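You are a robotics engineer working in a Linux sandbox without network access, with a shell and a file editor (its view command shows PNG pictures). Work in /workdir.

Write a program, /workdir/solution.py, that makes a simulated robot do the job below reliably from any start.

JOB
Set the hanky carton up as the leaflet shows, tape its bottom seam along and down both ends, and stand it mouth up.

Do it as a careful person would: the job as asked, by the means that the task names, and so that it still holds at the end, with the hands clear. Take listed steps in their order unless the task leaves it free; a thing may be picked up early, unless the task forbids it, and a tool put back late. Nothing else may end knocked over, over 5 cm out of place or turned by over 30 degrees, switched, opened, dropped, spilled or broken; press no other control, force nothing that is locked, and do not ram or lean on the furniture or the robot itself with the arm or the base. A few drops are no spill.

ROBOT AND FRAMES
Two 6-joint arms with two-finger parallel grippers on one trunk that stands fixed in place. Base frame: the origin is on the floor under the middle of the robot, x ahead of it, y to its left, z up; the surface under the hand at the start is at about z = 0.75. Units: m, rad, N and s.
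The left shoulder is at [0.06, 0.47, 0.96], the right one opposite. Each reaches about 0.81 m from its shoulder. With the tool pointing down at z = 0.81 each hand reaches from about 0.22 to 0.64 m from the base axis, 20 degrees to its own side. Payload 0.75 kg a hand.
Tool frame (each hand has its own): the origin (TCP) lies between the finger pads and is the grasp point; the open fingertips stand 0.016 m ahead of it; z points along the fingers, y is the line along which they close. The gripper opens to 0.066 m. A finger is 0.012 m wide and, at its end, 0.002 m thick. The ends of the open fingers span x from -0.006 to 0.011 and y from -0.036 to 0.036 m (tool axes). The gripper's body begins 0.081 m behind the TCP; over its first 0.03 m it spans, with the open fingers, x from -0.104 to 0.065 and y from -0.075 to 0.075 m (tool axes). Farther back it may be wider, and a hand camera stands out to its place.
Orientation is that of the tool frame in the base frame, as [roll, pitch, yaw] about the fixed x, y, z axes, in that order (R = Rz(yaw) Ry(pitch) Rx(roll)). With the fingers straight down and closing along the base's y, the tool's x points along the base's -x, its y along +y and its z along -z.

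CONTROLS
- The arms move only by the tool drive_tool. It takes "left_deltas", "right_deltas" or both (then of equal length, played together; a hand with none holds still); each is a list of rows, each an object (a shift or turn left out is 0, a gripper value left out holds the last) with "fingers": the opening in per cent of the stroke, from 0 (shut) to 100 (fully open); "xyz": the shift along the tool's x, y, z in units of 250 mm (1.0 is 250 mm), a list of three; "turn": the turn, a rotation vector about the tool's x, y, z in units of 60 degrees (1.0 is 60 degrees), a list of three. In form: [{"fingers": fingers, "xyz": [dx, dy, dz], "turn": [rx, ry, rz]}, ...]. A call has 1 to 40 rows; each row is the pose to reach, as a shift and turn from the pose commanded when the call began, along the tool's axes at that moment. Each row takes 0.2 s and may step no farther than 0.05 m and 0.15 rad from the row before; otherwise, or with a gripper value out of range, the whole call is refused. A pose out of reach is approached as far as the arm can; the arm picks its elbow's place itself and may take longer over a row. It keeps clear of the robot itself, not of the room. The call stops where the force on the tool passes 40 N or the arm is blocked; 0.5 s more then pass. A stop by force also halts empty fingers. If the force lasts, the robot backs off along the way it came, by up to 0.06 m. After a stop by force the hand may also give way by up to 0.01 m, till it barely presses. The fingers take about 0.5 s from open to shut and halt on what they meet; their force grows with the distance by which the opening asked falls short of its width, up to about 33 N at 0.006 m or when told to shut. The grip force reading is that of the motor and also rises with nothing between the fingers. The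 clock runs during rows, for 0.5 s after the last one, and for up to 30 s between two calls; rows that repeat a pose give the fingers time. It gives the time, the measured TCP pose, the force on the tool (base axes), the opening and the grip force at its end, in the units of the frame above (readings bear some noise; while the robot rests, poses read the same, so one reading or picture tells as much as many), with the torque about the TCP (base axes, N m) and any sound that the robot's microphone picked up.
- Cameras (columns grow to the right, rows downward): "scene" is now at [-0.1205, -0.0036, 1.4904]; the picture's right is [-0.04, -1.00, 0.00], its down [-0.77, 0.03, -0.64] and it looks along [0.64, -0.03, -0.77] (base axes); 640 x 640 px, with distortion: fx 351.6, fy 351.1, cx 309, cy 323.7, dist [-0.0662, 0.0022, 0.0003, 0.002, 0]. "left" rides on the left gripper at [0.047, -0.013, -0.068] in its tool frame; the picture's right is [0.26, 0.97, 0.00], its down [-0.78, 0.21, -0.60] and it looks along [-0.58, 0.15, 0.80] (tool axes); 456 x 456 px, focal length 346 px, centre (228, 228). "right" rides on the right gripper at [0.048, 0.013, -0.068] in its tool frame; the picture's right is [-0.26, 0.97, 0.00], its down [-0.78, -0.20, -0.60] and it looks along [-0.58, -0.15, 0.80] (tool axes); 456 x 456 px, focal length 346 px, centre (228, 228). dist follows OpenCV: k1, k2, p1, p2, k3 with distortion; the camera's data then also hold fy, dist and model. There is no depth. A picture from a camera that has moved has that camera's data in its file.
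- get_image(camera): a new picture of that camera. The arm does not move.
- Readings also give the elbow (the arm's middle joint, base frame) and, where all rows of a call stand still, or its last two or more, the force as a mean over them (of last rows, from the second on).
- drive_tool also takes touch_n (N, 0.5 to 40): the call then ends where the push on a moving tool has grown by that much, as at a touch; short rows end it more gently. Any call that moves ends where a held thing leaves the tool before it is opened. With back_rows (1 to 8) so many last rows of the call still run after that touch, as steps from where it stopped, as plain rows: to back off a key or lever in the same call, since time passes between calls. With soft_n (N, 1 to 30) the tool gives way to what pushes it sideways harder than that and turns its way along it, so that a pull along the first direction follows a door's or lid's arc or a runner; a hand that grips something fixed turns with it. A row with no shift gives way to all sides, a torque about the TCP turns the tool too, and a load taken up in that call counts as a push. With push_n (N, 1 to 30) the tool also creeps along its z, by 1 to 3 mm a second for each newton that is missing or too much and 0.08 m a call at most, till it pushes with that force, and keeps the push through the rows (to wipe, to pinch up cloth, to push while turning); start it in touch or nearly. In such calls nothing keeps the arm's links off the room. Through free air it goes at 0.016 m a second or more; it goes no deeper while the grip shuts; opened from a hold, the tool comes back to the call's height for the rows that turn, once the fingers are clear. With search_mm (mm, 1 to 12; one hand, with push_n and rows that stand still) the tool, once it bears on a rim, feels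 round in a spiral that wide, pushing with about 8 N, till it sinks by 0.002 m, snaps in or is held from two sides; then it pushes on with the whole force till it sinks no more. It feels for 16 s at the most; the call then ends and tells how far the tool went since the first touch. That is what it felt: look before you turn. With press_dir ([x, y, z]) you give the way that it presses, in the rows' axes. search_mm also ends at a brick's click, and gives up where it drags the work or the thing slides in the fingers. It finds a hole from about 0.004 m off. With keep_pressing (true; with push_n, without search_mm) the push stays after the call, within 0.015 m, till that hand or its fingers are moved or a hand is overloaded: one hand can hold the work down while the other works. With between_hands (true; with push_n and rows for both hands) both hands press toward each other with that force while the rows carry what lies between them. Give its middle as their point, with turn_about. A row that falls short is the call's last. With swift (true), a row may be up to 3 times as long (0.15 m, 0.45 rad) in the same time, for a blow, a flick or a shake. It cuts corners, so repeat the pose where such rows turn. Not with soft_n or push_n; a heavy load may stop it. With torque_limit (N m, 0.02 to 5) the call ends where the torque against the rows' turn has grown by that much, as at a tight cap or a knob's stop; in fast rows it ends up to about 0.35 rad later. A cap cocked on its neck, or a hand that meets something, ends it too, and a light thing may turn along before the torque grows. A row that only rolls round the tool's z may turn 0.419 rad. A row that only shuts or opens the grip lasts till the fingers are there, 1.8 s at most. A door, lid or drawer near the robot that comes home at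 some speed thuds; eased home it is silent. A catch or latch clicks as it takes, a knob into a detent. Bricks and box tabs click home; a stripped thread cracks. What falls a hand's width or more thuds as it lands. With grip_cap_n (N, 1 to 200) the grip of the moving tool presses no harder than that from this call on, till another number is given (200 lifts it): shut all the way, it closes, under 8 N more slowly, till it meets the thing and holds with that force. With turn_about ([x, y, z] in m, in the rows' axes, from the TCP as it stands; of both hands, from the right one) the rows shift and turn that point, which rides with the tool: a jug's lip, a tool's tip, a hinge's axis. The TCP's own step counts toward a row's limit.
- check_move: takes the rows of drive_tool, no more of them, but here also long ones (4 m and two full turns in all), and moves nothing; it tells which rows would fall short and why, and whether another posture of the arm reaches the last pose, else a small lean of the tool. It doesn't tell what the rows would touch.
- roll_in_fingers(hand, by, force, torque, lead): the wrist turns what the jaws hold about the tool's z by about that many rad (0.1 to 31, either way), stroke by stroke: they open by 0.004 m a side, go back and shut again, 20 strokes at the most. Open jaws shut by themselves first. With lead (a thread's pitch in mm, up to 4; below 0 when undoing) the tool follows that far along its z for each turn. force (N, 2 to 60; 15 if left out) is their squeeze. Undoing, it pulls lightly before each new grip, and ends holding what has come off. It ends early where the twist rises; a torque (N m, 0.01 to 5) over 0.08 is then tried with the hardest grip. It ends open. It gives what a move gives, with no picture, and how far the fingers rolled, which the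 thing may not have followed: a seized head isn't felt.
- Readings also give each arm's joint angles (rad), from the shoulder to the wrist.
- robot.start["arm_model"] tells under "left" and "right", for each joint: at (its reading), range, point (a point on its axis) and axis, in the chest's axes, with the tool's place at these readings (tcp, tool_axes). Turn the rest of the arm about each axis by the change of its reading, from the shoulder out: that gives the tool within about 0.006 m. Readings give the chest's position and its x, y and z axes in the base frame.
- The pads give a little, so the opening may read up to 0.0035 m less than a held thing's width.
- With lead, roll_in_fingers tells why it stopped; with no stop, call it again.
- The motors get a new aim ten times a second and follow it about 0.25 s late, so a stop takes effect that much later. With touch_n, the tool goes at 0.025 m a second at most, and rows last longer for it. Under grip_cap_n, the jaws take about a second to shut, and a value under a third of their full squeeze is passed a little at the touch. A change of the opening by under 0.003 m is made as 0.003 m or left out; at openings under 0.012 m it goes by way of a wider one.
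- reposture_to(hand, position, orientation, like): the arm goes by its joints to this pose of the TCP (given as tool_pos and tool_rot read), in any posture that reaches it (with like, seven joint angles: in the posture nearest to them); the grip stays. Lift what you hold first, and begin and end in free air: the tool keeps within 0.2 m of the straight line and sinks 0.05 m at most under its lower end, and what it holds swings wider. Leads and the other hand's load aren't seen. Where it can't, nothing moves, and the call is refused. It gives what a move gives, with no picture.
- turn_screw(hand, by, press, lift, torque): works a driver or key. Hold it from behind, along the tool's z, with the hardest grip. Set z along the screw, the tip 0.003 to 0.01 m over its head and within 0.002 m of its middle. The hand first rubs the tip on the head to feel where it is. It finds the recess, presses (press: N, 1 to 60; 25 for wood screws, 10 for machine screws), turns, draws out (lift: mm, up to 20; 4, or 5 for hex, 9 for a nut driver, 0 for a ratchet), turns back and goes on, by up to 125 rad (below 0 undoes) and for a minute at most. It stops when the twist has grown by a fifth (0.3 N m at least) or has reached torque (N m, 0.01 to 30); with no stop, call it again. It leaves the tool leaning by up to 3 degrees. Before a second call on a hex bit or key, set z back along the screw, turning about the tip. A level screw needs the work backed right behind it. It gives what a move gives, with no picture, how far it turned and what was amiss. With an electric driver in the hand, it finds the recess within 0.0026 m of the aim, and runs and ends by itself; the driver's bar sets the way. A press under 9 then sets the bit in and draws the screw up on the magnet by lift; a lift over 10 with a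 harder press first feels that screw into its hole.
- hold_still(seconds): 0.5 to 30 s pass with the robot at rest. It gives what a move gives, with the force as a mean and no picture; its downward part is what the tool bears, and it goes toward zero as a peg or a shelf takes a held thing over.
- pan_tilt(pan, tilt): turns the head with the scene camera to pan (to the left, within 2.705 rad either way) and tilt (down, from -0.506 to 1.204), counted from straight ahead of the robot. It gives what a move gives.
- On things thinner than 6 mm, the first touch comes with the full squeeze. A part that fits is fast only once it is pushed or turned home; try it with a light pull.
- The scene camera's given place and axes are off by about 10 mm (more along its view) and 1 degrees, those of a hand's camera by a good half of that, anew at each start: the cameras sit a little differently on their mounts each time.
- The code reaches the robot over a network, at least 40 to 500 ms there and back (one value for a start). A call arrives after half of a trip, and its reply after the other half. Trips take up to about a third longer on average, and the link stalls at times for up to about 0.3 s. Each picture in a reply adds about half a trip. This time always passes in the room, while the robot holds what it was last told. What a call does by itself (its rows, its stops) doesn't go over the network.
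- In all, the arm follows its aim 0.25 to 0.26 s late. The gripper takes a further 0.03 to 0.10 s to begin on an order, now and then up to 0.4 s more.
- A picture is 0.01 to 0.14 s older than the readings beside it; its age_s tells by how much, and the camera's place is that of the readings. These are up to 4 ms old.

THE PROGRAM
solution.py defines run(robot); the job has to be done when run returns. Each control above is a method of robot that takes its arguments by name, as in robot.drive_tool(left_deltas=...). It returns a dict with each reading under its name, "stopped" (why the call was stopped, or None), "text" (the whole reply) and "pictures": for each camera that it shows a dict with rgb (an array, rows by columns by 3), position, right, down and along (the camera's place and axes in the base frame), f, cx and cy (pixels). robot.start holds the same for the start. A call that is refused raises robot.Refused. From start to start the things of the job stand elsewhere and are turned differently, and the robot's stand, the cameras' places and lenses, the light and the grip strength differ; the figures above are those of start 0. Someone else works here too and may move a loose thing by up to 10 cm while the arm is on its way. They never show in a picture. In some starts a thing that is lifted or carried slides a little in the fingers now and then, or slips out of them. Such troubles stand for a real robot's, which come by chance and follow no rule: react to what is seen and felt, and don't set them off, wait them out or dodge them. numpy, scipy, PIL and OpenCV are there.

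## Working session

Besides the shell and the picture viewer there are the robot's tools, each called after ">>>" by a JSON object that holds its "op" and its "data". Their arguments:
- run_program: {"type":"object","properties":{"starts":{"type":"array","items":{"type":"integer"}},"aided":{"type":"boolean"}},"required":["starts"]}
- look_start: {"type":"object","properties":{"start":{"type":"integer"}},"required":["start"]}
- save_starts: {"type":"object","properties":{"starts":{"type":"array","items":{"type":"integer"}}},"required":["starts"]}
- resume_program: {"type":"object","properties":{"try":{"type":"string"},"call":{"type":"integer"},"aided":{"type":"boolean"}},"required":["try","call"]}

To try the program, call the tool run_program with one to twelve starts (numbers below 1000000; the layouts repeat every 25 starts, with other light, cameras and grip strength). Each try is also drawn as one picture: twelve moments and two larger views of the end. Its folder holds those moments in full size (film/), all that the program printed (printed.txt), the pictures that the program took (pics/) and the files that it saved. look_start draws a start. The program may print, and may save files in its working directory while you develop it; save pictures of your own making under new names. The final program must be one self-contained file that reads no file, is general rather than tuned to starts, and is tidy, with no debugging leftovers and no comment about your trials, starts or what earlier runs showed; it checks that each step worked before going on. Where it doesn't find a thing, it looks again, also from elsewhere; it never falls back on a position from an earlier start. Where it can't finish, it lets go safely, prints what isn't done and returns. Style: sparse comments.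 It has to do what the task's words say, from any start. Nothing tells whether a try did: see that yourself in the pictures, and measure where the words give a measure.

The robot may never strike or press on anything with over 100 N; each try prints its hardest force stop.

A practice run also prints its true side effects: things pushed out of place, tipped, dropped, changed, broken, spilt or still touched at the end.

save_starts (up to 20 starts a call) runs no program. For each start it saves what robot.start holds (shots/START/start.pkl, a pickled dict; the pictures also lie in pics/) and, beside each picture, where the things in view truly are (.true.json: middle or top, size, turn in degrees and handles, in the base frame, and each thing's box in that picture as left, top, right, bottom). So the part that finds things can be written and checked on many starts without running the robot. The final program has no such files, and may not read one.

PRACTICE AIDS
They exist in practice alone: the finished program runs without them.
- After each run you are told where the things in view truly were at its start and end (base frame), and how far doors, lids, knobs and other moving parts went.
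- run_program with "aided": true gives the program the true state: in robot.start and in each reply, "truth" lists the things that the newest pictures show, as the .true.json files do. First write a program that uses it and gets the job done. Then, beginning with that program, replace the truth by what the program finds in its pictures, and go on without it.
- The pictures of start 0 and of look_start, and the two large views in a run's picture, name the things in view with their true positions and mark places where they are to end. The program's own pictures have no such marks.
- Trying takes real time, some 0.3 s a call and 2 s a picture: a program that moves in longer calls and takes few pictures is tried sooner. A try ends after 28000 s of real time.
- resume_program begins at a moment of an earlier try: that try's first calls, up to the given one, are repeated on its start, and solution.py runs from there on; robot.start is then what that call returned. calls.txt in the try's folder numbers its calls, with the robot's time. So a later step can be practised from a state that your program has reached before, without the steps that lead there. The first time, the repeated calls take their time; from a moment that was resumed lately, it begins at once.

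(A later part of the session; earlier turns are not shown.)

```bash
cd /workdir; cat f/50_open.py f/55_fold.py
```

```text
# ---------------------------------------------------------------- the flat carton

FINGER_EDGE = (-0.0045, 0, 0.012)


def fence(point, outward, tilt):
    """Both open fingertips side by side against an edge that faces outward."""
    return tool(point, frame(-Z - outward * np.tan(rad(tilt)), outward), FINGER_EDGE)


def at_edges(centre, axis, span, heights, tilts=(14, 14)):
    return {h: fence(centre + SIDE[h] * axis * span / 2 + Z * z, SIDE[h] * axis, t) for h, z, t in zip(HANDS, heights, tilts)}


def squeeze(rig, poses, force, **options):
    """Moves both hands while they press toward each other; gives the distance between them."""
    line = unit(np.subtract(*[p + R @ FINGER_EDGE for p, R in poses.values()]))
    rig.move(poses, push={h: SIDE[h] * force * line for h in HANDS}, **options)
    return norm(np.subtract(*[p + R @ FINGER_EDGE for p, R in map(rig.pose, HANDS)]))


def uprights(centre, axis, span):
    """For each hand the most upright tilt at which it reaches its edge, or None."""
    def fits(h, tilt):
        return all(reachable({h: at_edges(centre, axis, span + gap, (z, z), (tilt, tilt))[h]}, 0.008, 0.014)
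                   for gap, z in ((0.05, 0.003), (0, 0), (0.04, 0.07)))

    return [next((t for t in (4, 9, 14, -2, -8) if fits(h, t)), None) for h in HANDS]


def catch_edges(rig, centre, axis, span, check):
    """Feels for the table, then closes in just above it; gives the heights and tilts."""
    tilts = uprights(centre, axis, span)

    def poses(gap, heights):
        return at_edges(centre, axis, span + 2 * gap, heights, tilts)

    above = poses(0.02, (0.07, 0.07))
    rig.swing(above, OPEN, {h: [above[h][0] + 0.05 * Z - 0.04 * SIDE[h] * Y] for h in HANDS})
    check()
    rig.move(poses(0.022, (0.02, 0.02)), passes=1)
    rig.move(poses(0.022, (0.003, 0.003)), step=0.004, push={h: -3 * Z for h in HANDS})
    floor = np.array([(p + R @ FINGER_EDGE)[2] - TABLE for p, R in map(rig.pose, HANDS)])
    if floor.max() > 0.011:
        raise Trouble('a finger came down on the carton')
    floor = np.maximum(floor, floor.max() - 0.003)
    for gap, up in ((0.026, 0.014), (0.018, 0.006), (0.011, 0.003), (0.005, 0.0015)):
        rig.move(poses(gap, floor + up), step=0.005)
    squeeze(rig, poses(-0.001, floor + 0.001), 1, step=0.004)
    if squeeze(rig, poses(-0.001, floor + 0.001), 4) < span - 0.014:
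        raise Trouble("the fingers missed the carton's edges")
    return floor, tilts


def turn_flat(rig, old, new, span, check):
    floor, tilts = catch_edges(rig, *old, span, check)
    for stand in [old] + stands(old, new, int(2 + abs(wrap(azimuth(new[1]) - azimuth(old[1]))) / 0.25)):
        tilts = [tilt if better is None else better for tilt, better in zip(tilts, uprights(*stand, span))]
        squeeze(rig, at_edges(*stand, span, floor + 0.006, tilts), 5 if span > 0.3 else 3, step=0.012)
    squeeze(rig, at_edges(*new, span, floor + 0.005, tilts), 0)
    rig.move(at_edges(*new, span + 0.025, (0.018, 0.018), tilts))
    rig.move(at_edges(*new, span + 0.025, (0.07, 0.07), tilts))


def askew(axis):
    return wrap(azimuth(axis) + np.pi / 2)


def in_reach(point, axis, span):
    return None not in uprights(point, axis, span)


def can_open(centre, u):
    return abs(askew(u)) < rad(42) and in_reach(centre, u, LONG + SHORT)


def plan_turn(centre, u, spot):
    """The hold on two opposite edges of the flat carton that turns it best toward lying crosswise: old stand, new stand, span."""
    plans = []
    for edge, span, shifts in ((u, LONG + SHORT, (0, 0.06)), (np.cross(Z, u), HIGH + 2 * FLAP, (0.02, 0.055, 0.1))):
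        axis = edge * np.sign(-edge[1])
        most = np.clip(askew(axis) - askew(u), -rad(55), rad(55)) - askew(axis)
        for shift, goal in itertools.product(shifts, (spot + 0.025 * X, spot)):
            offset = -shift * np.cross(Z, axis)
            if abs(askew(axis)) > rad(65) or not in_reach(centre + offset, axis, span):
                continue
            for R in (rot(Z * most * share) for share in np.linspace(1, 0.1, 10)):
                old, new = (centre + offset, axis), (goal + R @ offset, R @ axis)
                if all(in_reach(*stand, span) for stand in stands(old, new, 3)[::-1]):
                    plans.append((abs(askew(R @ u)) + 2 * shift - can_open(goal, R @ u), old, new, span))
                    break
    return min(plans, key=lambda plan: plan[0])[1:] if plans else None


def rake_flat(rig, centre, u, goal, check):
    """One hand pushes the edge that faces away from the goal."""
    v = np.cross(Z, u)
    edges = [(centre + s * half * a, s * a) for a, half in ((u, (LONG + SHORT) / 2), (v, HIGH / 2 + FLAP)) for s in (1, -1)]
    for edge, outward in sorted(edges, key=lambda e: e[1] @ (goal - centre))[:2]:
        hand, way = HANDS[int(edge[1] < 0)], min(outward @ (centre - goal), 0.09)
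        poses = [fence(edge + d * outward + z * Z, outward, -8) for d, z in ((0.016, 0.07), (0.016, 0.02), (0.014, 0.007), (-way, 0.005), (0.012 - way, 0.07))]
        if way > 0.02 and all(reachable({hand: pose}, 0.004) for pose in poses):
            rig.swing({hand: poses[0]}, OPEN, {hand: [poses[0][0] + 0.06 * Z - 0.06 * X]})
            check()
            rig.move({hand: poses[1]}, passes=1)
            rig.move({hand: poses[2:4]}, step=0.008)
            return rig.move({hand: poses[4]})
    raise Trouble('the flat carton is out of reach')


def open_tube(rig, old, new, check):
    """Squeezes the two folds together until the tube is bent past square, so that it springs back to square."""
    centre, u = new
    span = LONG + SHORT

    def tube(angle, slope, tilts):
        across = np.sqrt(LONG ** 2 + SHORT ** 2 + 2 * LONG * SHORT * np.cos(rad(angle)))
        rise = np.arcsin(SHORT * np.sin(rad(angle)) / across) - rad(slope)
        left = 0.015 + LONG * np.sin(rad(slope))
        return at_edges(centre, u, across * np.cos(rise), (left, left + across * np.sin(rise)), tilts)

    squeeze(rig, at_edges(*old, span, *catch_edges(rig, *old, span, check)), 8)
    squeeze(rig, at_edges(*old, span, (0.025, 0.028), (10, 10)), 9, step=0.006)
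    for stand in [old] + stands(old, new, int(1 + abs(wrap(azimuth(u) - azimuth(old[1]))) / 0.2 + norm(centre - old[0]) / 0.1)):
        across = squeeze(rig, at_edges(*stand, span, (0.07, 0.08), (14, 12)), 10, step=0.015)
    for tilts, force in (((18, 12), 13), ((22, 12), 16), ((27, 12), 17), ((30, 12), 19), ((30, 16), 21), ((30, 19), 21), ((30, 22), 21)):
        if across > span - 0.008:
            across = squeeze(rig, at_edges(*new, span, (0.075, 0.08), tilts), force)
    for step in ((45, 17, (28, 16)), (60, 21, (28, 19)), (75, 26, (30, 21)), (95, 33, (36, 21)), (115, 39, (43, 21)), (134, 42, (50, 21))):
        squeeze(rig, tube(*step), 13, step=0.008)
    for angle, slope, tilts, force in ((122, 32, (50, 28), 7), (110, 20, (50, 36), 4), (98, 8, (48, 42), 2)):
        squeeze(rig, tube(angle, slope, tilts), force, step=0.01)
    rig.move({h: rig.by(h, SIDE[h] * 0.05 * u + 0.02 * Z) for h in HANDS}, step=0.015)


# ---------------------------------------------------------------- standing it up and folding

def on_flap(centre, u, back=0):
    v = np.cross(Z, u)
    R = frame(v * np.cos(rad(38)) - u * np.sin(rad(38)), u)
    return centre - (HIGH / 2 + FLAP - 0.022) * v + 0.03 * u + (SHORT / 2 + 0.0015 + back / 4) * Z - back * R[:, 2], R


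def stand_up(rig, centre, u, place, along, check):
    """Pinches the lying tube's upper bottom flap and stands the tube on its top flaps."""
    (p, R), before, v = on_flap(centre, u), on_flap(centre, u, 0.06), np.cross(Z, u)
    if not reachable({'right': before}, 0.004):
        raise Trouble('the lying carton is out of reach')
    rig.swing({'right': before}, 0.05, {'right': [before[0] + 0.06 * u - 0.02 * v + 0.1 * Z]}, -1)
    check()
    reach = p - centre
    rig.move({'right': (p, R)}, step=0.02, passes=1)
    rig.grip('right', 0)
    rig.move({'right': (p + 0.05 * Z, R)})
    turn = np.array([along, -Z, np.cross(Z, along)]).T @ np.array([u, v, Z])
    end = place + (HIGH / 2 + FLAP) * Z + turn @ reach
    R = rot(along * rad(-4)) @ turn @ R
    end = end + 0.004 * np.cross(Z, along)
    high = (end + 0.04 * Z, R)
    rig.swing({'right': high}, via={'right': [p + 0.13 * Z, (p + end) / 2 + 0.11 * Z]})
    rig.move({'right': (end + 0.015 * Z, R)})
    rig.move({'right': (end, R)}, step=0.008)


def on_short(hand, place, u, angle, r):
    """The point of a short flap that is bent by angle, r from its crease."""
    out = SIDE[hand] * u
    return place + out * (LONG / 2 + 0.003 - r * np.sin(rad(angle))) + Z * (FLAP + HIGH - 0.003 + r * np.cos(rad(angle)))


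def fold_short(rig, hand, place, u, width, asides):
    """Bends a short flap in with the farther fingertip, which keeps the given distances from the flap's middle."""
    out, v, other = SIDE[hand] * u, np.cross(Z, u), HANDS[hand == 'left']

    def pose(angle, lean, yaw, r, aside):
        R = frame(v * np.sin(rad(yaw)) - out * np.cos(rad(yaw)) - Z * np.tan(rad(lean)), -Z)
        return tool(on_short(hand, place, u, angle, r) + aside * v, R, (0.004, -SIDE[hand] * width / 2, TIP))

    start = pose(-40, 30, 24, 0.066, asides[0])
    rig.swing({hand: start}, width, {hand: [start[0] + 0.02 * out + 0.08 * Z]})
    rig.move({hand: pose(-9, 30, 24, 0.055, asides[0])}, passes=1)
    rig.move({hand: pose(-3, 30, 24, 0.055, asides[1])}, step=0.008)
    for (angle, *rest, force), aside in zip(((10, 30, 24, 0.055, 3), (28, 32, 24, 0.054, 4), (50, 36, 22, 0.052, 4),
                                             (80, 44, 16, 0.048, 3), (108, 50, 6, 0.042, 0)), asides[2:]):
        normal = -out * np.cos(rad(angle)) - Z * np.sin(rad(angle))
        rig.move({hand: pose(angle, *rest, aside), other: rig.aim[other]}, step=0.01,
                 push={hand: force * normal, other: force * out * np.cos(rad(angle))})
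    rig.move({hand: [pose(70, 50, 6, 0.05, aside), pose(15, 50, 6, 0.1, aside)]}, step=0.025)


def fold_first(rig, place, u):
    """The nearer finger runs outside the front flap and keeps the tube from shearing."""
    fold_short(rig, 'left', place, u, 0.058, (-0.036, -0.017, -0.014, -0.014, -0.015, -0.018, -0.022))


def fold_second(rig, place, u):
    """Pushes close to the wall that the other hand holds, where the push shears the tube least."""
    fold_short(rig, 'right', place, u, 0, (0.053, 0.053, 0.053, 0.051, 0.043, 0.03, 0.018))


def crease_shorts(rig, place, u, check):
    """Bends both short flaps far in and holds them there, so that they spring back no farther than level."""
    v = np.cross(Z, u)

    def poses(angle, r, lean=0):
        return {h: tool(on_short(h, place, u, angle, r) + 0.01 * v, frame(-Z - SIDE[h] * u * np.tan(rad(lean)), -v)) for h in HANDS}

    rig.swing(poses(10, 0.085, 25), 0)
    check()
    rig.move(poses(35, 0.058, 15), passes=1)
    for k in ((70, 0.05, 5), (105, 0.04), (130, 0.034)):
        rig.move(poses(*k), step=0.012)
    for k, force in (((145, 0.03), 2), ((152, 0.029), 5)):
        rig.move(poses(*k), step=0.006, push={h: SIDE[h] * force * u for h in HANDS})
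    rig.wait(2.5)
    rig.move(poses(125, 0.032), step=0.01)
    rig.move({h: [poses(70, 0.045)[h], poses(25, 0.09, 20)[h]] for h in HANDS}, step=0.02)


def pinch(rig, hand, p, R, check):
    rig.swing({hand: (p + 0.055 * Z, R)}, 0.05)
    check()
    rig.move({hand: (p, R)}, step=0.02, passes=1)
    rig.grip(hand, 0)


def hold_short(rig, hand, place, u, check):
    v = np.cross(Z, u)
    pinch(rig, hand, on_short(hand, place, u, 0, 0.05) - 0.01 * v, frame(0.25 * v - Z, -v), check)


def hold_back(rig, hand, place, u, check):
    R = rot(u * rad(-4)) @ frame(-Z * np.cos(rad(38)) - SIDE[hand] * u * np.sin(rad(38)), SIDE[hand] * u)
    pinch(rig, hand, place + SIDE[hand] * 0.04 * u + (SHORT / 2 + 0.005) * np.cross(Z, u) + (2 * FLAP + HIGH - 0.022) * Z, R, check)


def let_go(rig, hand, u):
    rig.grip(hand, 0.03)
    rig.relax(hand)
    rig.move({hand: [rig.by(hand, 0.05 * (Z - rig.aim[hand][1][:, 2]) / 1.7), rig.by(hand, 0.07 * Z + SIDE[hand] * 0.1 * u)]})


def carry(rig, hand, old, new):
    """Slides the pinched carton from one stand to another; a stand is its middle and its long axis."""
    p, R = rig.aim[hand]
    turn = rot(Z * wrap(azimuth(new[1]) - azimuth(old[1])))
    end = (new[0] + turn @ (p - old[0]), turn @ R)
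    rig.move({hand: [(p + 0.008 * Z, R), (end[0] + 0.008 * Z, end[1]), end]}, step=0.015, passes=1)


def fold_long(rig, place, u, check):
    """Pushes both long flaps down, each always square to its face and harder where it sticks."""
    v = np.cross(Z, u)
    ahead = {'left': unit(u - 0.4 * v), 'right': unit(v - u)}
    crease = {h: place - SIDE[h] * v * (SHORT / 2 + 0.011) + Z * (FLAP + HIGH + 0.002) for h in HANDS}

    def ray(h, angle):
        return Z * np.cos(rad(angle)) + SIDE[h] * v * np.sin(rad(angle))

    def pose(h, angle, r, lead=0, back=0):
        tip = crease[h] + r * ray(h, angle) + lead * ray(h, angle + 90) - back * ahead[h]
        return tool(tip, frame(ahead[h] * np.cos(rad(50)) - Z * np.sin(rad(50)), -Z))

    def bent(h):
        p, R = rig.pose(h)
        d = p + TIP * R[:, 2] - crease[h]
        return np.degrees(np.arctan2(SIDE[h] * v @ d, d[2]))

    rig.swing({h: pose(h, -18, 0.11, back=0.03) for h in HANDS}, 0.012)
    check()
    rig.move({h: pose(h, -25, 0.058) for h in HANDS}, passes=1)
    rig.move({h: pose(h, 0, 0.056) for h in HANDS}, step=0.01, push={h: 3 * ray(h, 90) for h in HANDS})
    angles, force = {h: bent(h) for h in HANDS}, {h: 4 for h in HANDS}
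    while min(angles.values()) < 76 and max(force.values()) < 11:
        rig.move({h: pose(h, min(a, 76) + 4, 0.055 - 0.00008 * a, 0.011) for h, a in angles.items()}, step=0.008,
                 push={h: force[h] * ray(h, a + 90) for h, a in angles.items()})
        for h in HANDS:
            force[h] += 2 * (angles[h] < 76 and bent(h) < angles[h] + 5)
            angles[h] = bent(h)
    rig.move({h: [pose(h, a - 45, 0.05), pose(h, a - 70, 0.09, back=0.04)] for h, a in angles.items()}, step=0.02)
    if min(angles.values()) < 76:
        raise Trouble('the long flaps jam on the short ones')
```

```bash
cd /workdir; cat f/60_tape.py f/70_flip.py f/80_job.py
```

```text
# ---------------------------------------------------------------- taping

ROLLER, ROLLER_R = np.array([0.1055, -0.06, 0]), 0.012
HANDLE = np.array([-0.078, -0.026, -0.006])
END = LONG / 2 + 0.003 + ROLLER_R


def in_gun(tilt):
    return frame([np.sin(rad(tilt)), 0, -np.cos(rad(tilt))], X)


HELD = (-HANDLE @ in_gun(30), in_gun(30).T)


def gun_axes(lean, travel):
    """The gun upright on its roller, its handle leaning ahead by so many degrees."""
    return frame(np.cross(Z, travel), -travel * np.sin(rad(lean)) - Z * np.cos(rad(lean)))


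def skew(origin, G):
    """The lying gun's angle to the arm; at zero the wrist would come to the end of its roll."""
    return wrap(azimuth(G[:, 0]) - azimuth(origin + G @ HANDLE - SHOULDER['right']))


def handle_pose(origin, G, tilt):
    angle = skew(origin, G)
    return origin + G @ HANDLE, rot(Z * np.copysign(max(rad(9) - abs(angle), 0), angle)) @ G @ in_gun(tilt)


def gun_gap(origin, G, centre, u):
    """The room between the lying gun and the flat carton."""
    points = (origin - centre + np.array([[0, 0, 0], [-0.19, -0.026, 0], ROLLER]) @ G.T) @ np.c_[u, np.cross(Z, u)]
    return min(norm(np.maximum(np.abs(points) - [(LONG + SHORT) / 2, HIGH / 2 + FLAP], 0), axis=1) - [0.053, 0.015, 0.015])


def over_gun(rig, origin, G, tilt):
    p, R = handle_pose(origin, G, tilt)
    high = (p + 0.14 * Z, R)
    rig.swing({'right': high}, via={'right': [np.r_[high[0][:2], max(1.0, rig.aim['right'][0][2])]]})


def take_gun(rig, origin, G):
    p, R = handle_pose(origin, G, 27)
    rig.move({'right': (p + 0.04 * Z, R)}, OPEN, step=0.025)
    rig.move({'right': (p, R)}, step=0.02, passes=1)
    if not 0.017 < rig.grip('right', 0) < 0.028:
        raise Trouble("the tape gun's handle was missed")
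    rig.load['right'] = (3.0, HELD[0], HELD[0] + HELD[1] @ ROLLER)


def lay_gun(rig, origin, G):
    p, R = handle_pose(origin, G, 30)
    rig.move({'right': (p + 0.03 * Z, R)}, step=0.02, passes=1)
    rig.move({'right': (p + 0.002 * Z, R)}, step=0.008)
    rig.load['right'] = EMPTY
    rig.grip('right', OPEN)
    rig.move({'right': (p + 0.14 * Z, R)}, step=0.02)


def lean_on(rig, pose, force):
    push = force / 4
    for _ in range(4):
        rig.move({'left': pose}, step=0.012, push={'left': -push * Z})
        miss = force - rig.force('left')[2]
        if abs(miss) < 3:
            break
        push = np.clip(push + miss / 2.5, 0.5, force)


def hold_lid(rig, place, u, check):
    R = frame(u * np.cos(rad(42)) - Z * np.sin(rad(42)), -Z)
    tip = np.r_[(place - 0.035 * u)[:2], LID]
    rig.swing({'left': tool(tip + 0.075 * Z, R)}, OPEN)
    check()
    rig.move({'left': tool(tip + 0.07 * Z, R)}, passes=1)
    lean_on(rig, tool(tip + 0.005 * Z, R), 21)


def hold_side(rig, place, u):
    """Holds the lid beside the seam, out of the gun's way."""
    v = np.cross(Z, u)
    R = frame(rot(Z * rad(28)) @ -v - Z * np.tan(rad(38)), -Z)
    tip = np.r_[(place - 0.015 * u + 0.03 * v)[:2], LID]
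    rig.swing({'left': tool(tip + 0.035 * Z, R)}, 0, {'left': [tip + 0.06 * Z + 0.08 * v - 0.06 * u]})
    lean_on(rig, tool(tip + 0.007 * Z, R), 15)


def lift_off(rig, away):
    rig.move({'left': rig.aim['left']})
    rig.move({'left': [rig.by('left', 0.025 * Z), rig.by('left', 0.05 * Z + away)]}, step=0.025)


def on_seam(place, u, held, along, up, lean):
    """The tool pose that puts the roller's axle so far along the seam from its middle, and so far above the lid."""
    R = gun_axes(lean, -u) @ held[1].T
    return np.r_[place[:2], LID + up] - along * u - R @ (held[0] + held[1] @ ROLLER), R


def raise_gun(rig, place, u):
    rig.move({'right': rig.by('right', 0.14 * Z)}, step=0.02)
    pose = on_seam(place, u, HELD, -END - 0.03, 0.03, -35)
    rig.swing({'right': pose}, via={'right': [pose[0] + 0.04 * u - 0.03 * np.cross(Z, u)]})


class Roller:
    """The tape gun's roller on the carton. A stop is a place along the seam, a height and a lean."""

    def __init__(self, rig, place, u, held):
        self.rig, self.seam = rig, (place, u, held)
        self.grip, self.hold, self.felt, self.force = rig.width('right'), rig.push['left'], np.zeros(3), 4

    def move(self, stop, force=0 * Z, brace=None, step=0.006, passes=0):
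        """Gives how often the tape was heard to run: once for about 2 cm."""
        rig, (p, R) = self.rig, on_seam(*self.seam, *stop)
        ways, push = {'right': (p + self.felt, R)}, {'right': force}
        if brace is not None:
            ways['left'], push['left'] = rig.aim['left'], self.hold - brace * force
        rig.heard.clear()
        rig.move(ways, step=step, passes=passes, push=push)
        return rig.heard.count('rip')

    def press(self, stop, normal, follow=0.008, **options):
        """Also shifts later stops to where the card is felt, and presses harder while no tape runs."""
        rig = self.rig
        pulled = self.move(stop, -self.force * normal, **options)
        lag = rig.pose('right')[0] - rig.aim['right'][0]
        if norm(lag) > 0.024:
            raise Trouble('the tape gun left the carton')
        self.gap = -lag @ normal
        self.felt = np.clip(self.felt - np.clip(0.8 * self.gap, -0.3 * follow, follow) * normal, -0.018, 0.018)
        pried = rig.width('right') > self.grip + 0.0006
        self.force = np.clip(self.force + (-1 if pried else 0 if pulled else 0.7), 4, 7.5)
        return pulled

    def run(self, stops, normal, force, **options):
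        self.force, pulls = force, 0
        for stop in stops:
            pulls += self.press(stop, normal, **options)
            if 'snap' in self.rig.heard:
                raise Trouble('the tape parted')
        return pulls


def tape(rig, place, u, held):
    """Up the right end, along the seam and down the left end, where tilting the gun cuts the tape."""
    roller = Roller(rig, place, u, held)
    roller.move((-END - 0.022, -0.042, -48), step=0.02, passes=1)
    stuck = roller.move((-END, -0.042, -48), -2 * u, 0.6)
    for k in range(8):
        stuck += roller.press((-END, -0.042 - 0.003 * (k % 2), -48), u, brace=0.6)
        if stuck:
            break
    else:
        raise Trouble('the tape does not stick')
    roller.run([(-END, -0.021, -47)], u, max(roller.force, 4.7), brace=0.6)
    roller.run([(-END, 0, -44)], u, 4.5, brace=0.6, follow=0)
    roller.move((0.003 - END, 0.009, -38), -2 * u, 0.3)
    roller.move((0.014 - END, 0.016, -30), -u, 0)
    roller.move((0.027 - END, 0.014, -22))
    roller.run([(a, ROLLER_R, lean) for a, lean in ((-0.092, -18), (-0.071, -12), (-0.05, -7))], Z, 4.5, follow=0.003)
    lift_off(rig, 0.13 * np.cross(Z, u) - 0.12 * u)
    roller.felt[:2] /= 2
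    roller.run([(a, ROLLER_R, 3 + 200 * a) for a in np.linspace(-0.028, 0.081, 6)], Z, 4.5, follow=0.002)
    roller.run([(0.101, ROLLER_R, 24)], Z, 4, follow=0)
    roller.move((0.101, ROLLER_R, 32), -1.5 * Z)
    roller.move((0.101, ROLLER_R, 54), -1.5 * Z, step=0.015)
    hold_side(rig, place, u)
    for stop, force in (((END - 0.002, 0.011, 58), 1), ((END + 0.007, 0, 61), 0), ((END + 0.005, -0.011, 64), 0)):
        roller.move(stop, -force * Z)
    for _ in range(4):
        roller.run([(END, -0.011, 64)], -u, 5, step=0.002)
        if roller.gap < 0.003:
            break
    roller.run([(END, up, 64) for up in (-0.025, -0.04, -0.054)], -u, 5.5)
    for lean, roller.force in ((55, 5), (48, 4.5), (42, 4), (36, 4), (31, 4)):
        roller.press((END, -0.054, lean), -u, follow=0.003, step=0.008)
        if 'snap' in rig.heard:
            break
    roller.move((END + 0.03, -0.05, lean))
    roller.move((END + 0.05, 0.01, lean))
    lift_off(rig, 0.04 * Y)
    rig.park('left')
    rig.move({'right': [rig.by('right', 0.03 * Z - 0.04 * Y), rig.by('right', 0.06 * Z - 0.2 * Y)]}, step=0.012)


# ---------------------------------------------------------------- turning it over

CORNER_HEIGHT = FLAP + 0.042


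def at_corners(middle, axis, height, spin=0, gap=0):
    """The open fingers of both hands astride two opposite upright edges."""
    tilt, poses = rad(27) * np.cos(spin), {}
    for h in HANDS:
        R = rot(axis * spin) @ frame(-SIDE[h] * axis * np.cos(tilt) - Z * np.sin(tilt), -Z)
        poses[h] = tool(middle + height * Z + SIDE[h] * (0.1035 + gap) * axis, R)
    return poses


def diagonal(u):
    return rot(-Z * rad(26)) @ u


def beside_corners(rig, place, u):
    poses = at_corners(place, diagonal(u), CORNER_HEIGHT, 0, 0.06)
    if not reachable(poses, 0.004, 0):
        raise Trouble("the carton's corners are out of reach")
    rig.swing(poses, OPEN, {h: [poses[h][0] + 0.14 * Z] for h in HANDS}, -1)


def lift_box(rig, old, new, over):
    """Takes the carton between both hands to a new stand of its diagonal; on the way it may be rolled over about it."""
    def bring(middle, axis, height, spin=0, force=6, **options):
        rig.move(at_corners(middle, axis, height, spin), push={h: -SIDE[h] * force * axis for h in HANDS}, **options)

    spin, low = (np.pi, LID - TABLE - CORNER_HEIGHT) if over else (0, CORNER_HEIGHT)
    rig.move(at_corners(*old, CORNER_HEIGHT, 0, 0.012), step=0.015, passes=1)
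    for force in (3, 6):
        bring(*old, CORNER_HEIGHT, 0, force, step=0.004)
    bring(*old, CORNER_HEIGHT + 0.02, step=0.005)
    for stand, height in zip(stands(old, new, 2), (0.15, 0.17) if over else (0.132, 0.132)):
        bring(*stand, height, step=0.012)
    for angle in np.linspace(0, spin, 1 + 6 * over)[1:]:
        bring(*new, 0.17, angle)
    bring(*new, low + 0.015, spin, step=0.015)
    bring(*new, low - 0.004, spin, step=0.004)
    bring(*new, low - 0.004, spin, 0)
    for up, gap, step in ((0.012, 0.025, 0.01), (0.06, 0.05, 0.02), (0.17, 0.08, 0.04)):
        rig.move(at_corners(*new, low + up, spin, gap), step=step)
    rig.park(*HANDS)


# ---------------------------------------------------------------- the job

def withdraw(rig, *hands):
    """Lets go, backs off along the fingers and parks, as far as each is possible."""
    rig.relax(*hands)
    rig.load.update({h: EMPTY for h in hands})
    with contextlib.suppress(Trouble):
        rig.move({h: rig.aim[h] for h in hands}, {h: min(rig.width(h) + 0.03, OPEN) for h in hands})
        rig.move({h: rig.by(h, 0.03 * Z - 0.05 * rig.aim[h][1][:, 2]) for h in hands}, step=0.015)
    with contextlib.suppress(Trouble):
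        rig.park(*hands)


def stands_at(carton, place, u):
    return norm(carton.place - place) < 0.04 and norm(carton.u - u) < 0.22


class Job:
    def __init__(self, rig):
        self.rig, self.eyes = rig, Eyes(rig)
        edge = self.eyes.table_edge()
        self.turning, opening, folding, taping, self.end = (np.array([max(least, edge + depth), y, TABLE]) for depth, least, y in (
            (0.13, 0.36, 0), (0.15, 0.435, 0.01), (0.1, 0.4, 0), (0.13, 0.41, -0.085), (0.12, 0.42, 0.03)))
        self.opening, self.folding = (opening, -Y), (folding, heading(rad(-92)))
        self.taping = taping, heading(azimuth(taping - SHOULDER['right']) - rad(87))
        self.home = self.rest = None
        self.creased, self.taped, self.strips = False, False, 0

    def check(self, carton):
        return lambda: self.eyes.confirm_carton(carton)

    def grasp_gun(self):
        pose = self.eyes.gun()
        over_gun(self.rig, *pose, 27)
        self.eyes.confirm_gun(*pose)
        take_gun(self.rig, *pose)
        self.home, self.rest = self.home or pose, pose

    def put_gun_down(self):
        over_gun(self.rig, *self.rest, 30)
        lay_gun(self.rig, *self.rest)
        self.rig.park('right')

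    def shift_gun(self, origin, G):
        self.grasp_gun()
        if skew(*self.rest) * skew(origin, G) < 0:
            self.rig.move({'right': self.rig.by('right', 0.12 * Z)}, step=0.02)
            over_gun(self.rig, origin, G, 30)
        else:
            self.rig.move({'right': self.rig.by('right', 0.03 * Z)}, step=0.015)
        lay_gun(self.rig, origin, G)
        self.rig.park('right')

    def clear_gun(self, flat):
        """Lays the gun aside if it is in the hands' way."""
        origin, G = self.eyes.gun()
        if origin[1] < -0.49 or origin[1] < -0.325 and gun_gap(origin, G, flat.place, flat.u) > 0.068:
            return
        for y in np.arange(-0.4, -0.52, -0.015):
            aside = np.array([min(origin[0], 0.52), y, origin[2]])
            turned = rot(Z * (azimuth(aside - SHOULDER['right']) + np.copysign(rad(20), skew(origin, G))))
            if gun_gap(aside, turned, flat.place, flat.u) > 0.08:
                break
        self.shift_gun(aside, turned)

    def return_gun(self):
        for _ in range(3):
            origin, G = self.eyes.gun()
            if norm(origin - self.home[0]) < 0.025 and abs(rvec(G @ self.home[1].T)[2]) < 0.3:
                return
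            self.shift_gun(*self.home)
        raise Trouble('the tape gun is not back in its place')

    def turn(self, flat):
        self.clear_gun(flat)
        plan = plan_turn(flat.place, flat.u, self.turning)
        if plan:
            turn_flat(self.rig, *plan, self.check(flat))
        else:
            rake_flat(self.rig, flat.place, flat.u, self.turning, self.check(flat))
        self.rig.park(*HANDS)

    def open(self, flat):
        self.clear_gun(flat)
        open_tube(self.rig, (flat.place, flat.u), self.opening, self.check(flat))
        self.rig.park(*HANDS)

    def stand(self, tube):
        stand_up(self.rig, tube.place + (SHORT / 2 + 0.003) * Z, tube.u, *self.folding, self.check(tube))
        let_go(self.rig, 'right', -Y)

    def slide(self, box, goal):
        self.rig.move({'right': self.rig.by('right', 0.12 * box.u * (self.rig.aim['right'][0][1] > -0.2) + 0.03 * Z)})
        hold_back(self.rig, 'left', box.place, box.u, self.check(box))
        carry(self.rig, 'left', (box.place, box.u), goal)
        let_go(self.rig, 'left', goal[1])

    def fold_left(self, box):
        hold_short(self.rig, 'right', box.place, box.u, self.check(box))
        box = self.eyes.again(box)
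        fold_first(self.rig, box.place, box.u)
        let_go(self.rig, 'right', box.u)

    def fold_right(self, box):
        hold_back(self.rig, 'left', box.place, box.u, self.check(box))
        fold_second(self.rig, box.place, box.u)
        let_go(self.rig, 'left', box.u)

    def crease(self, box):
        crease_shorts(self.rig, box.place, box.u, self.check(box))
        self.creased = True

    def fold_longs(self, box):
        fold_long(self.rig, box.place, box.u, self.check(box))

    def shift(self, box):
        beside_corners(self.rig, box.place, box.u)
        self.eyes.confirm_carton(box)
        lift_box(self.rig, (box.place, diagonal(box.u)), (self.taping[0], diagonal(self.taping[1])), False)

    def tape_seam(self, box):
        rig, eyes = self.rig, self.eyes
        rig.park('right')
        hold_lid(rig, box.place, box.u, self.check(box))
        self.grasp_gun()
        box = eyes.carton(CLOSED, FOLDED)
        if min(box.flaps) < 75:
            raise Trouble('the long flaps are not held shut')
        raise_gun(rig, box.place, box.u)
        tape(rig, box.place, box.u, eyes.held_gun())
        self.taped, self.strips = True, self.strips + 1
        self.put_gun_down()

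    def inspect(self, sound):
        if not sound and self.strips < 3:
            self.taped = False
            raise Trouble('the tape does not run along the seam and down both ends')
        if not sound:
            print('Not done: the tape does not run along the whole seam and down both ends.')

    def flip(self, box):
        eyes, place, u = self.eyes, box.place, box.u
        self.inspect(eyes.seam_is_taped(place, u) and eyes.tail_is_long('scene', place, -u))
        beside_corners(self.rig, place, u)
        eyes.confirm_carton(box)
        self.inspect(eyes.tail_is_long('right', place, u))
        lift_box(self.rig, (place, diagonal(u)), (self.end, heading(rad(-84))), True)

    def next_step(self, carton):
        """What the carton needs next, and the shape that this should leave it in."""
        front, right, back, left = carton.flaps
        same = carton.rest, 88, tuple(carton.flaps)
        if carton.rest == 'lying':
            if carton.shear > 20:
                return self.stand, STANDING
            return (self.open, TUBE) if can_open(carton.place, carton.u) else (self.turn, FLAT)
        if self.taped and min(front, back) > 80:
            return self.flip, UPRIGHT
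        if min(front, back) > 24:
            return (self.tape_seam, CLOSED) if stands_at(carton, *self.taping) else (self.shift, same)
        goal = self.taping if self.creased else self.folding
        if not stands_at(carton, *goal):
            return lambda box: self.slide(box, goal), same
        if self.creased:
            return self.fold_longs, FOLDED
        return (self.fold_left, ONE_IN) if left < 30 else (self.fold_right, TWO_IN) if right < 30 else (self.crease, CREASED)

    def recover(self):
        """Gets both hands clear; a gun that is still held goes back to where it lay."""
        rig = self.rig
        if rig.load['right'] is not EMPTY and rig.width('right') > 0.012:
            with contextlib.suppress(Trouble):
                rig.relax('right')
                rig.move({'right': rig.by('right', 0.09 * Z)}, step=0.012)
            withdraw(rig, 'left')
            with contextlib.suppress(Trouble):
                rig.move({'right': rig.by('right', (min(rig.aim['right'][0][1], -0.2) - rig.aim['right'][0][1]) * Y)}, step=0.012)
                return self.put_gun_down()
        withdraw(rig, *HANDS)

    def work(self):
        """Looks at the carton and does what it needs next, until it stands mouth up."""
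        shapes, troubles = (FLAT,), []
        for _ in range(45):
            try:
                carton = self.eyes.carton(*shapes)
                if carton.rest == 'mouth up':
                    return self.return_gun()
                step, shape = self.next_step(carton)
                shapes = tuple(dict.fromkeys((shape, (carton.rest, carton.shear, tuple(carton.flaps)))))
                step(carton)
            except Trouble as trouble:
                troubles.append(str(trouble))
                if len(troubles) > 9 or troubles.count(troubles[-1]) > 4:
                    raise
                print(f'Looking again, since {trouble}.')
                self.recover()
                shapes = (CLOSED, FOLDED, UPRIGHT) if self.taped else (FOLDED, CREASED, CLOSED) if self.creased else SHAPES[:5]
        raise Trouble('the steps do not have their effect')


def run(robot):
    rig, job = Rig(robot), None
    try:
        rig.calibrate()
        job = Job(rig)
        job.work()
        print('The carton is set up, taped and stands mouth up.')
    except Trouble as trouble:
        print(f'Not done: the carton is not taped and stood mouth up with the gun put back, since {trouble}.')
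        if job is None:
            return withdraw(rig, *HANDS)
        job.recover()
        if job.home:
            with contextlib.suppress(Trouble):
                job.return_gun()
            job.recover()
```

```bash
cd /workdir; cat f/dev.py m/a.py build.py; cat S; cat lib.py
```

```text
import pickle, builtins, sys
DRY = '/tmp/dry' in __import__('os').getcwd()
np.set_printoptions(precision=3, suppress=True, linewidth=200)
_log = open('log.txt', 'w'); TRUTH = {}; SNAP = {}; VIEWS = []; RIG = [None]; QUIET = [False]; NOTE = {}
def log(*a): builtins.print(*a, file=_log, flush=True)
def mm(v): return '[' + ' '.join(f'{x*1000:.0f}' for x in v) + ']'
class Spy:
    def __init__(s, robot, n): s.r = robot; s.n = n; s.start = robot.start; s.Refused = robot.Refused; s.note(robot.start)
    def note(s, r):
        for t in r.get('truth', None) or []: TRUTH[t['name']] = t
    def __getattr__(s, name):
        def call(**k):
            g = RIG[0]
            if g: NOTE['_q'] = {h: g.told_joints(h) for h in HANDS}; SNAP[s.n] = pickle.dumps((g.error, g.sent, g.aim, g.trim, NOTE, TRUTH, g.push, g.drag, g.load))
            s.n += 1; r = getattr(s.r, name)(**k); s.note(r)
            extra = [l for l in r['text'].split('\n') if not l.startswith(('time_s', 'left_', 'right_', 'chest', 'head')) and 'joints allow' not in l and 'stops so far' not in l]
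            if name != 'get_image' and ([e for e in extra if e.replace(', rip', '') != 'heard: rip'] or r['stopped']): log('  !!', s.n, name, ' | '.join(e[:60 if 'touch_n' in k else 260] for e in extra))
            return r
        return call
def angles():
    d = {n.replace('hanky carton ', '').replace('bottom', 'B').replace('top', 'T').replace(' flap', '').replace(' ', ''): t['now'] for n, t in TRUTH.items() if 'hanky' in n and 'now' in t}
    t = TRUTH.get('hanky carton')
    if not t: return ''
    return f"W={d.get('leftwall',0):.0f} " + ' '.join(f'{k[0]+k[-1]}={d[k]:.0f}' for k in sorted(d, key=lambda k: k[-1] + k[0]) if abs(d[k]) > 2 and 'wall' not in k) + f" {mm(t['centre'])} {t['yaw']:.0f}/{t['tilt']}"
def state(g, hands, tag):
    if not QUIET[0]: log(g.robot.n, f"{g.reply['time_s']:.0f}s", tag, *[f"{h[0]}{mm(g.pose(h)[0])} e{mm(g.pose(h)[0]-g.aim[h][0])} F{mm(g.force(h)/1000)}" + (f" p{norm(g.push[h]):.1f} w{g.width(h)*1000:.1f} T{norm(g.reply[h+'_wrist_torque']):.2f} {','.join(g.heard)}" if g.load[h][0] else f' w{g.width(h)*1000:.0f}' if tag != 'm' else '') for h in hands], angles().split('[')[0][:5]+'['+angles().split('[')[-1] if g.load['right'][0] else angles())
def _wrap(name, hands, tag):
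    f = getattr(Rig, name)
    def w(g, *a, **k):
        r = f(g, *a, **k); state(g, hands(a), tag); return r
    setattr(Rig, name, w)
_cal = Rig.calibrate
def cal(g): QUIET[0] = True; _cal(g); QUIET[0] = False
Rig.calibrate = cal
_wrap('move', lambda a: a[0], 'm'); _wrap('swing', lambda a: a[0], 'sw'); _wrap('grip', lambda a: a[:1], 'g'); _wrap('wait', lambda a: [], 'wait')
REC = []
_send = Rig.send
def send(g, rows, grip, options):
    for h in rows:
        w = min(off_trunk(*displaced(h, ps, g.told_joints(h), g.error[h][6:])) for ps in rows[h])
        if w < 0: log('  !! deck', g.robot.n + 1, h, round(w, 3))
    r = _send(g, rows, grip, options); REC.append((g.robot.n, {k: v for k, v in g.reply.items() if k not in ('pictures', 'truth', 'text')}, dict(g.sent), list(rows))); return r
Rig.send = send
_look = Rig.look
def look(g, cam):
    v = _look(g, cam); VIEWS.append((g.robot.n, dict(v.__dict__), dict(TRUTH), {h: (g.pose(h), g.width(h)) for h in HANDS})); return v
Rig.look = look
_init = Rig.__init__
def init(g, robot):
    _init(g, Spy(robot, RESUME[0] if RESUME else 0)); RIG[0] = g
    if RESUME:
        g.error, g.sent, g.aim, tr, n, t, *pu = pickle.loads(RESUME[1]); g.trim = tr if pu else g.trim; g.push = pu[0] if pu else g.push; g.drag = pu[1] if len(pu) > 1 else g.drag; g.load = pu[2] if len(pu) > 2 else g.load; NOTE.update(n); TRUTH.update({**t, **TRUTH})
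Rig.__init__ = init
def true_box():
    t = TRUTH['hanky carton']; u = heading(rad(t['yaw']))
    return (np.array(t['centre']) + TRUTH['hanky carton back wall']['centre']) / 2, u, np.cross(Z, u)
def true_gun():
    t = TRUTH['blue tape gun']; G = rot(Z * rad(t['yaw']))
    return np.array(t['centre']) + G @ [0.035, 0.0095, 0], G
def standing():
    t = TRUTH['hanky carton back wall']; u = heading(rad(TRUTH['hanky carton']['yaw'])); c = np.array(t['centre']) - 0.0715 * np.cross(Z, u); c[2] = TABLE; return c, u
def gunlog(g):
    p,R=g.pose('right'); G=R@in_gun(30).T; O=p-G@HANDLE; t=TRUTH['blue tape gun']
    log('   gun: centre off',mm((np.array(t['centre'])-(O+G@[-0.035,-0.0095,0]))@G),'handle off',mm((np.array(t['handles'][0])-(O+G@[-0.1287,-0.0258,0]))@G),t['tilt'],[n for n in TRUTH if 'tape' in n or 'strip' in n][2:])
def true_carton():
    t = TRUTH['hanky carton back wall']; v = -unit(t['axis']); u = unit(np.subtract(t['pivot'], t['centre'])); u = unit(u - v * (u @ v)); n = np.cross(u, v)
    W = rad(180 - t['now']); return np.array(t['centre']) - 0.0715 * (np.cos(W) * u + np.sin(W) * n), u, v, np.degrees(W)
def _eye(name, f):
    g = getattr(Eyes, name)
    def w(e, *a):
        t = __import__('time').process_time()
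        try: r = g(e, *a)
        except Trouble as x: log(e.rig.robot.n, 'see', name, 'FAILED', angles()); NOTE.setdefault('tags', {})[e.rig.robot.n] = 'failed ' + name; raise
        NOTE.setdefault('tags', {})[e.rig.robot.n] = name; log(e.rig.robot.n, f"{e.rig.reply['time_s']:.0f}s see", f(e, r), f"({__import__('time').process_time()-t:.0f}s)"); return r
    setattr(Eyes, name, w)
def _carton(e, r):
    out = f'{r.rest} {mm(r.place[:2])} {np.degrees(azimuth(r.u)):.0f} W{r.shear:.0f} {r.flaps} q{r.seen:.2f}/{r.merit:.0f}'
    if 'hanky carton back wall' in TRUTH:
        c, u, v, W = true_carton(); out += f' d{mm((r.place-c)[:2])} {np.degrees(wrap(azimuth(r.u)-azimuth(u))):.0f} ' + angles().split('[')[0]
    return out
_eye('carton', _carton); _eye('table_edge', lambda e, r: f'edge {r:.3f}')
_eye('gun', lambda e, r: f'gun {mm(r[0][:2])} {np.degrees(azimuth(r[1][:,0])):.0f}' + (f' d{mm((r[0]-true_gun()[0])[:2])}' if 'blue tape gun' in TRUTH else ''))
_eye('held_gun', lambda e, r: f'held {mm((r[0]+r[1]@HANDLE)@HELD[1])} {np.degrees(rvec(HELD[1].T@r[1])).round(1)}')
_eye('tail_is_long', lambda e, r: f'tail {r}'); _eye('seam_is_taped', lambda e, r: f'seam {r}')
_tc = tape_contrast
def tape_contrast(v, a, b, c, n):
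    r = _tc(v, a, b, c, n); log('say contrast', (r if n > 2 else _tc(v, a, b, c, 4)).round(2)); return r
def print(*a): log('say', *a); builtins.print(*a)
_ns = Job.next_step
def ns(j, c):
    NOTE['job'] = {k: v for k, v in j.__dict__.items() if k not in ('rig', 'eyes')}; r = _ns(j, c); log('say step', r[0].__name__); return r
Job.next_step = ns
_fe = fit_errors
def fit_errors(views):
    r = _fe(views); log('say agree', r[1].astype(int), 'doubt', *[np.degrees(r[2][h][6:]).round(2) for h in HANDS]); return r
real_run = run
def resumed(robot):
    j = Job.__new__(Job); j.rig = Rig(robot); j.rig.head = GAZES[0]; j.eyes = Eyes(j.rig); j.__dict__.update(NOTE['job']); return j
def _staged(name):
    f = globals()[name]
    def w(*a, **k):
        log('--', name); 
        return f(*a, **k)
    globals()[name] = w
for _n in 'open_tube turn_flat stand_up crease_shorts fold_short hold_back carry fold_long hold_lid take_gun lay_gun tape hold_side lift_box withdraw'.split(): _staged(_n)
if DRY:
    _pose = Rig.pose; Rig.pose = lambda g, h: g.aim[h] if h in g.aim and g.push[h].any() else _pose(g, h)
def run(robot):
    try: main(robot)
    except (SystemError, Trouble) as e: log('ENDED', repr(e))
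    finally:
        g = RIG[0]; NOTE['_q'] = {h: g.told_joints(h) for h in HANDS}; SNAP[g.robot.n] = pickle.dumps((g.error, g.sent, g.aim, g.trim, NOTE, TRUTH, g.push, g.drag, g.load))
        pickle.dump(SNAP, open('snap.pkl', 'wb')); pickle.dump(VIEWS, open('views.pkl', 'wb')); pickle.dump(REC, open('rec.pkl', 'wb'))

from scipy.optimize import least_squares
def true_held(g):
    g.look('scene'); t=TRUTH['blue tape gun']; p,R=g.pose('right'); G0=R@in_gun(30).T; O0=p-G0@HANDLE
    def f(x):
        G=G0@rot(x[3:]); O=O0+G0@x[:3]
        return np.r_[(O+G@[-0.035,-0.0095,0]-t['centre'])/0.0005,(O+G@[-0.1287,-0.0258,0]-t['handles'][0])/0.0005,(np.degrees(np.arccos(G[2,2]))-t['tilt'])/0.4,np.degrees(wrap(azimuth(G[:,0])-rad(t['yaw'])))*norm(G[:2,0])**2/0.5,x[3:]/0.1]
    x=least_squares(f,np.zeros(6)+1e-3).x; O,G=O0+G0@x[:3],G0@rot(x[3:])
    log('   held: shift',mm(x[:3]+np.cross(x[3:],HANDLE)),'rot',np.degrees(x[3:]).round(1))
    return O,G
def rollerlog(g,place,u):
    O,G=true_held(g); c,u=standing(); B=np.c_[-u,np.cross(Z,u),Z]
    log('   roller',mm((O+G@ROLLER-np.r_[c[:2],LID])@B),'axis',np.degrees(G[:,2]@B)[[0,2]].round(1),'lean',round(np.degrees(np.arctan2(G[:,0]@u,-G[2,0]))),g.heard)
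def main(robot):
    real_run(robot)
import sys,glob,pickle,py_compile
# build.py main.py [try call]
src=''.join(open(f).read() for f in sorted(glob.glob('f/[0-8]*.py')))
res=None
if len(sys.argv)>2:
    res=(int(sys.argv[3]),pickle.load(open(glob.glob(f'runs/{sys.argv[2]}*')[0]+'/snap.pkl','rb'))[int(sys.argv[3])])
open('solution.py','w').write(src+f'\nRESUME={res!r}\n'+open('f/dev.py').read()+'\n'+open(sys.argv[1]).read()); py_compile.compile('solution.py',doraise=True)
#!/bin/bash
for d in /workdir/runs/$1*; do echo "== $d"; grep -v 'heard: rip[, rip]*$' $d/log.txt | grep -E "${4:- see |!!|ENDED|^say}" | cut -c1-${2:-150} | tail -${3:-100}; grep -A22 Traceback $d/printed.txt; done
import glob,pickle,sys
exec(''.join(open(f).read() for f in sorted(glob.glob('/workdir/f/[0-8]*.py'))))
np.set_printoptions(precision=3,suppress=True,linewidth=200)
def views(run):
    d=sorted(glob.glob('runs/*'))[-1] if run=='last' else sorted(glob.glob(f'runs/{run}*'))[0]
    out=[]
    for n,vd,T,H in pickle.load(open(d+'/views.pkl','rb')):
        v=View.__new__(View); v.__dict__.update(vd); v.n,v.T,v.H=n,T,H; out.append(v)
    return out
def crop(v,P,r,S=500,lines=(),gain=None):
    x,y=v.project(np.array(P)); k=S/(2*r)
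    M=np.array([[k,0,S/2-k*x],[0,k,S/2-k*y]])
    im=cv2.warpAffine(v.rgb,M,(S,S),flags=cv2.INTER_CUBIC)
    g=gain or 235/np.percentile(v.rgb,99)
    im=(255*np.clip(im*g/255,0,1)**0.7).astype(np.uint8)
    for L in lines:
        uv=v.project(np.array(L))*k+M[:,2]
        cv2.polylines(im,[np.round(uv*16).astype(np.int32)],False,(255,0,0),1,cv2.LINE_AA,4)
    cv2.putText(im,str(v.n),(3,14),0,0.5,(255,255,0),1)
    return im
def save(ims,cols,f='v/a.png'):
    h=max(i.shape[0] for i in ims); w=max(i.shape[1] for i in ims)
    ims=[np.pad(i,((0,h-i.shape[0]),(0,w-i.shape[1]),(0,0))) for i in ims]
    while len(ims)%cols: ims.append(np.zeros_like(ims[0]))
    cv2.imwrite(f,np.vstack([np.hstack(ims[i:i+cols]) for i in range(0,len(ims),cols)])[...,::-1])
import json
def shot(n):
    st=pickle.load(open(f'shots/{n}/start.pkl','rb')); tr=json.load(open(glob.glob(f'shots/{n}/pics/*scene*.true.json')[0]))
    v=View(st['pictures']['scene'],'scene'); v.n=n; v.T={t['name']:t for t in (tr if isinstance(tr,list) else tr['things'])}; return v
def top(v,z=0.75,x=(0.15,0.85),y=(-0.6,0.5),px=0.003):
    xs,ys=np.arange(x[1],x[0],-px),np.arange(y[1],y[0],-px); P=np.stack(np.broadcast_arrays(xs[:,None],ys[None],z),-1)
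    im=cv2.remap(v.rgb,v.project(P).astype(np.float32),None,cv2.INTER_LINEAR)
    return (255*np.clip(im*(235/np.percentile(v.rgb,99))/255,0,1)**0.7).astype(np.uint8)
def upright(v,P,r,S):
    d=v.project(np.array(P)+0.01*Z)-v.project(np.array(P)); im=crop(v,P,r*1.45,int(S*1.45)); n=im.shape[0]
    M=cv2.getRotationMatrix2D((n/2,n/2),np.degrees(np.arctan2(d[0],-d[1])),1); M[:,2]-=(n-S)/2
    im=cv2.warpAffine(im,M,(S,S)); cv2.putText(im,str(v.n),(3,14),0,0.5,(255,255,0),1); return im
def truth(n):
    T={}
    for f in glob.glob(f'/workdir/shots/{n}/pics/*.true.json'):
        tr=json.load(open(f)); T.update({t['name']:t for t in (tr if isinstance(tr,list) else tr['things'])})
    return T
def flat_truth(T):
    if 'hanky carton' in T:
        t=T['hanky carton']; u=heading(rad(t['yaw'])); return np.array(t['centre'])+0.07*u,t['yaw']
    t=T['hanky carton back wall']; u=np.cross(-unit(t['axis']),Z); return np.array(t['centre'])-0.07*u,np.degrees(azimuth(u))
def tagged(run):
    d=sorted(glob.glob(f'runs/{run}*'))[0]; sn=pickle.load(open(d+'/snap.pkl','rb')); tags=pickle.loads(sn[max(sn)])[4].get('tags',{})
    V=views(run)
    for v in V: v.tag=tags.get(v.n,''); v.run=d[5:]
    return V
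def true_carton(T):
    t=T['hanky carton back wall']; v=-unit(t['axis']); u=unit(np.subtract(t['pivot'],t['centre'])); u=unit(u-v*(u@v)); n=np.cross(u,v)
    W=rad(180-t['now']); return np.array(t['centre'])-0.0715*(np.cos(W)*u+np.sin(W)*n),u,v,np.degrees(W)
def joints_of(v):
    return {h:posture(h,v.H[h][0],1) for h in HANDS}
def draw(v,P,r,S,strokes,mask=None):
    w=View.__new__(View); w.__dict__.update(v.__dict__)
    if mask is not None: w.rgb=v.rgb.copy(); w.rgb[mask>0]=w.rgb[mask>0]*[0.6,0.6,0.6]+[0,0,60]
    return crop(w,P,r,S,[s for s in strokes])
```

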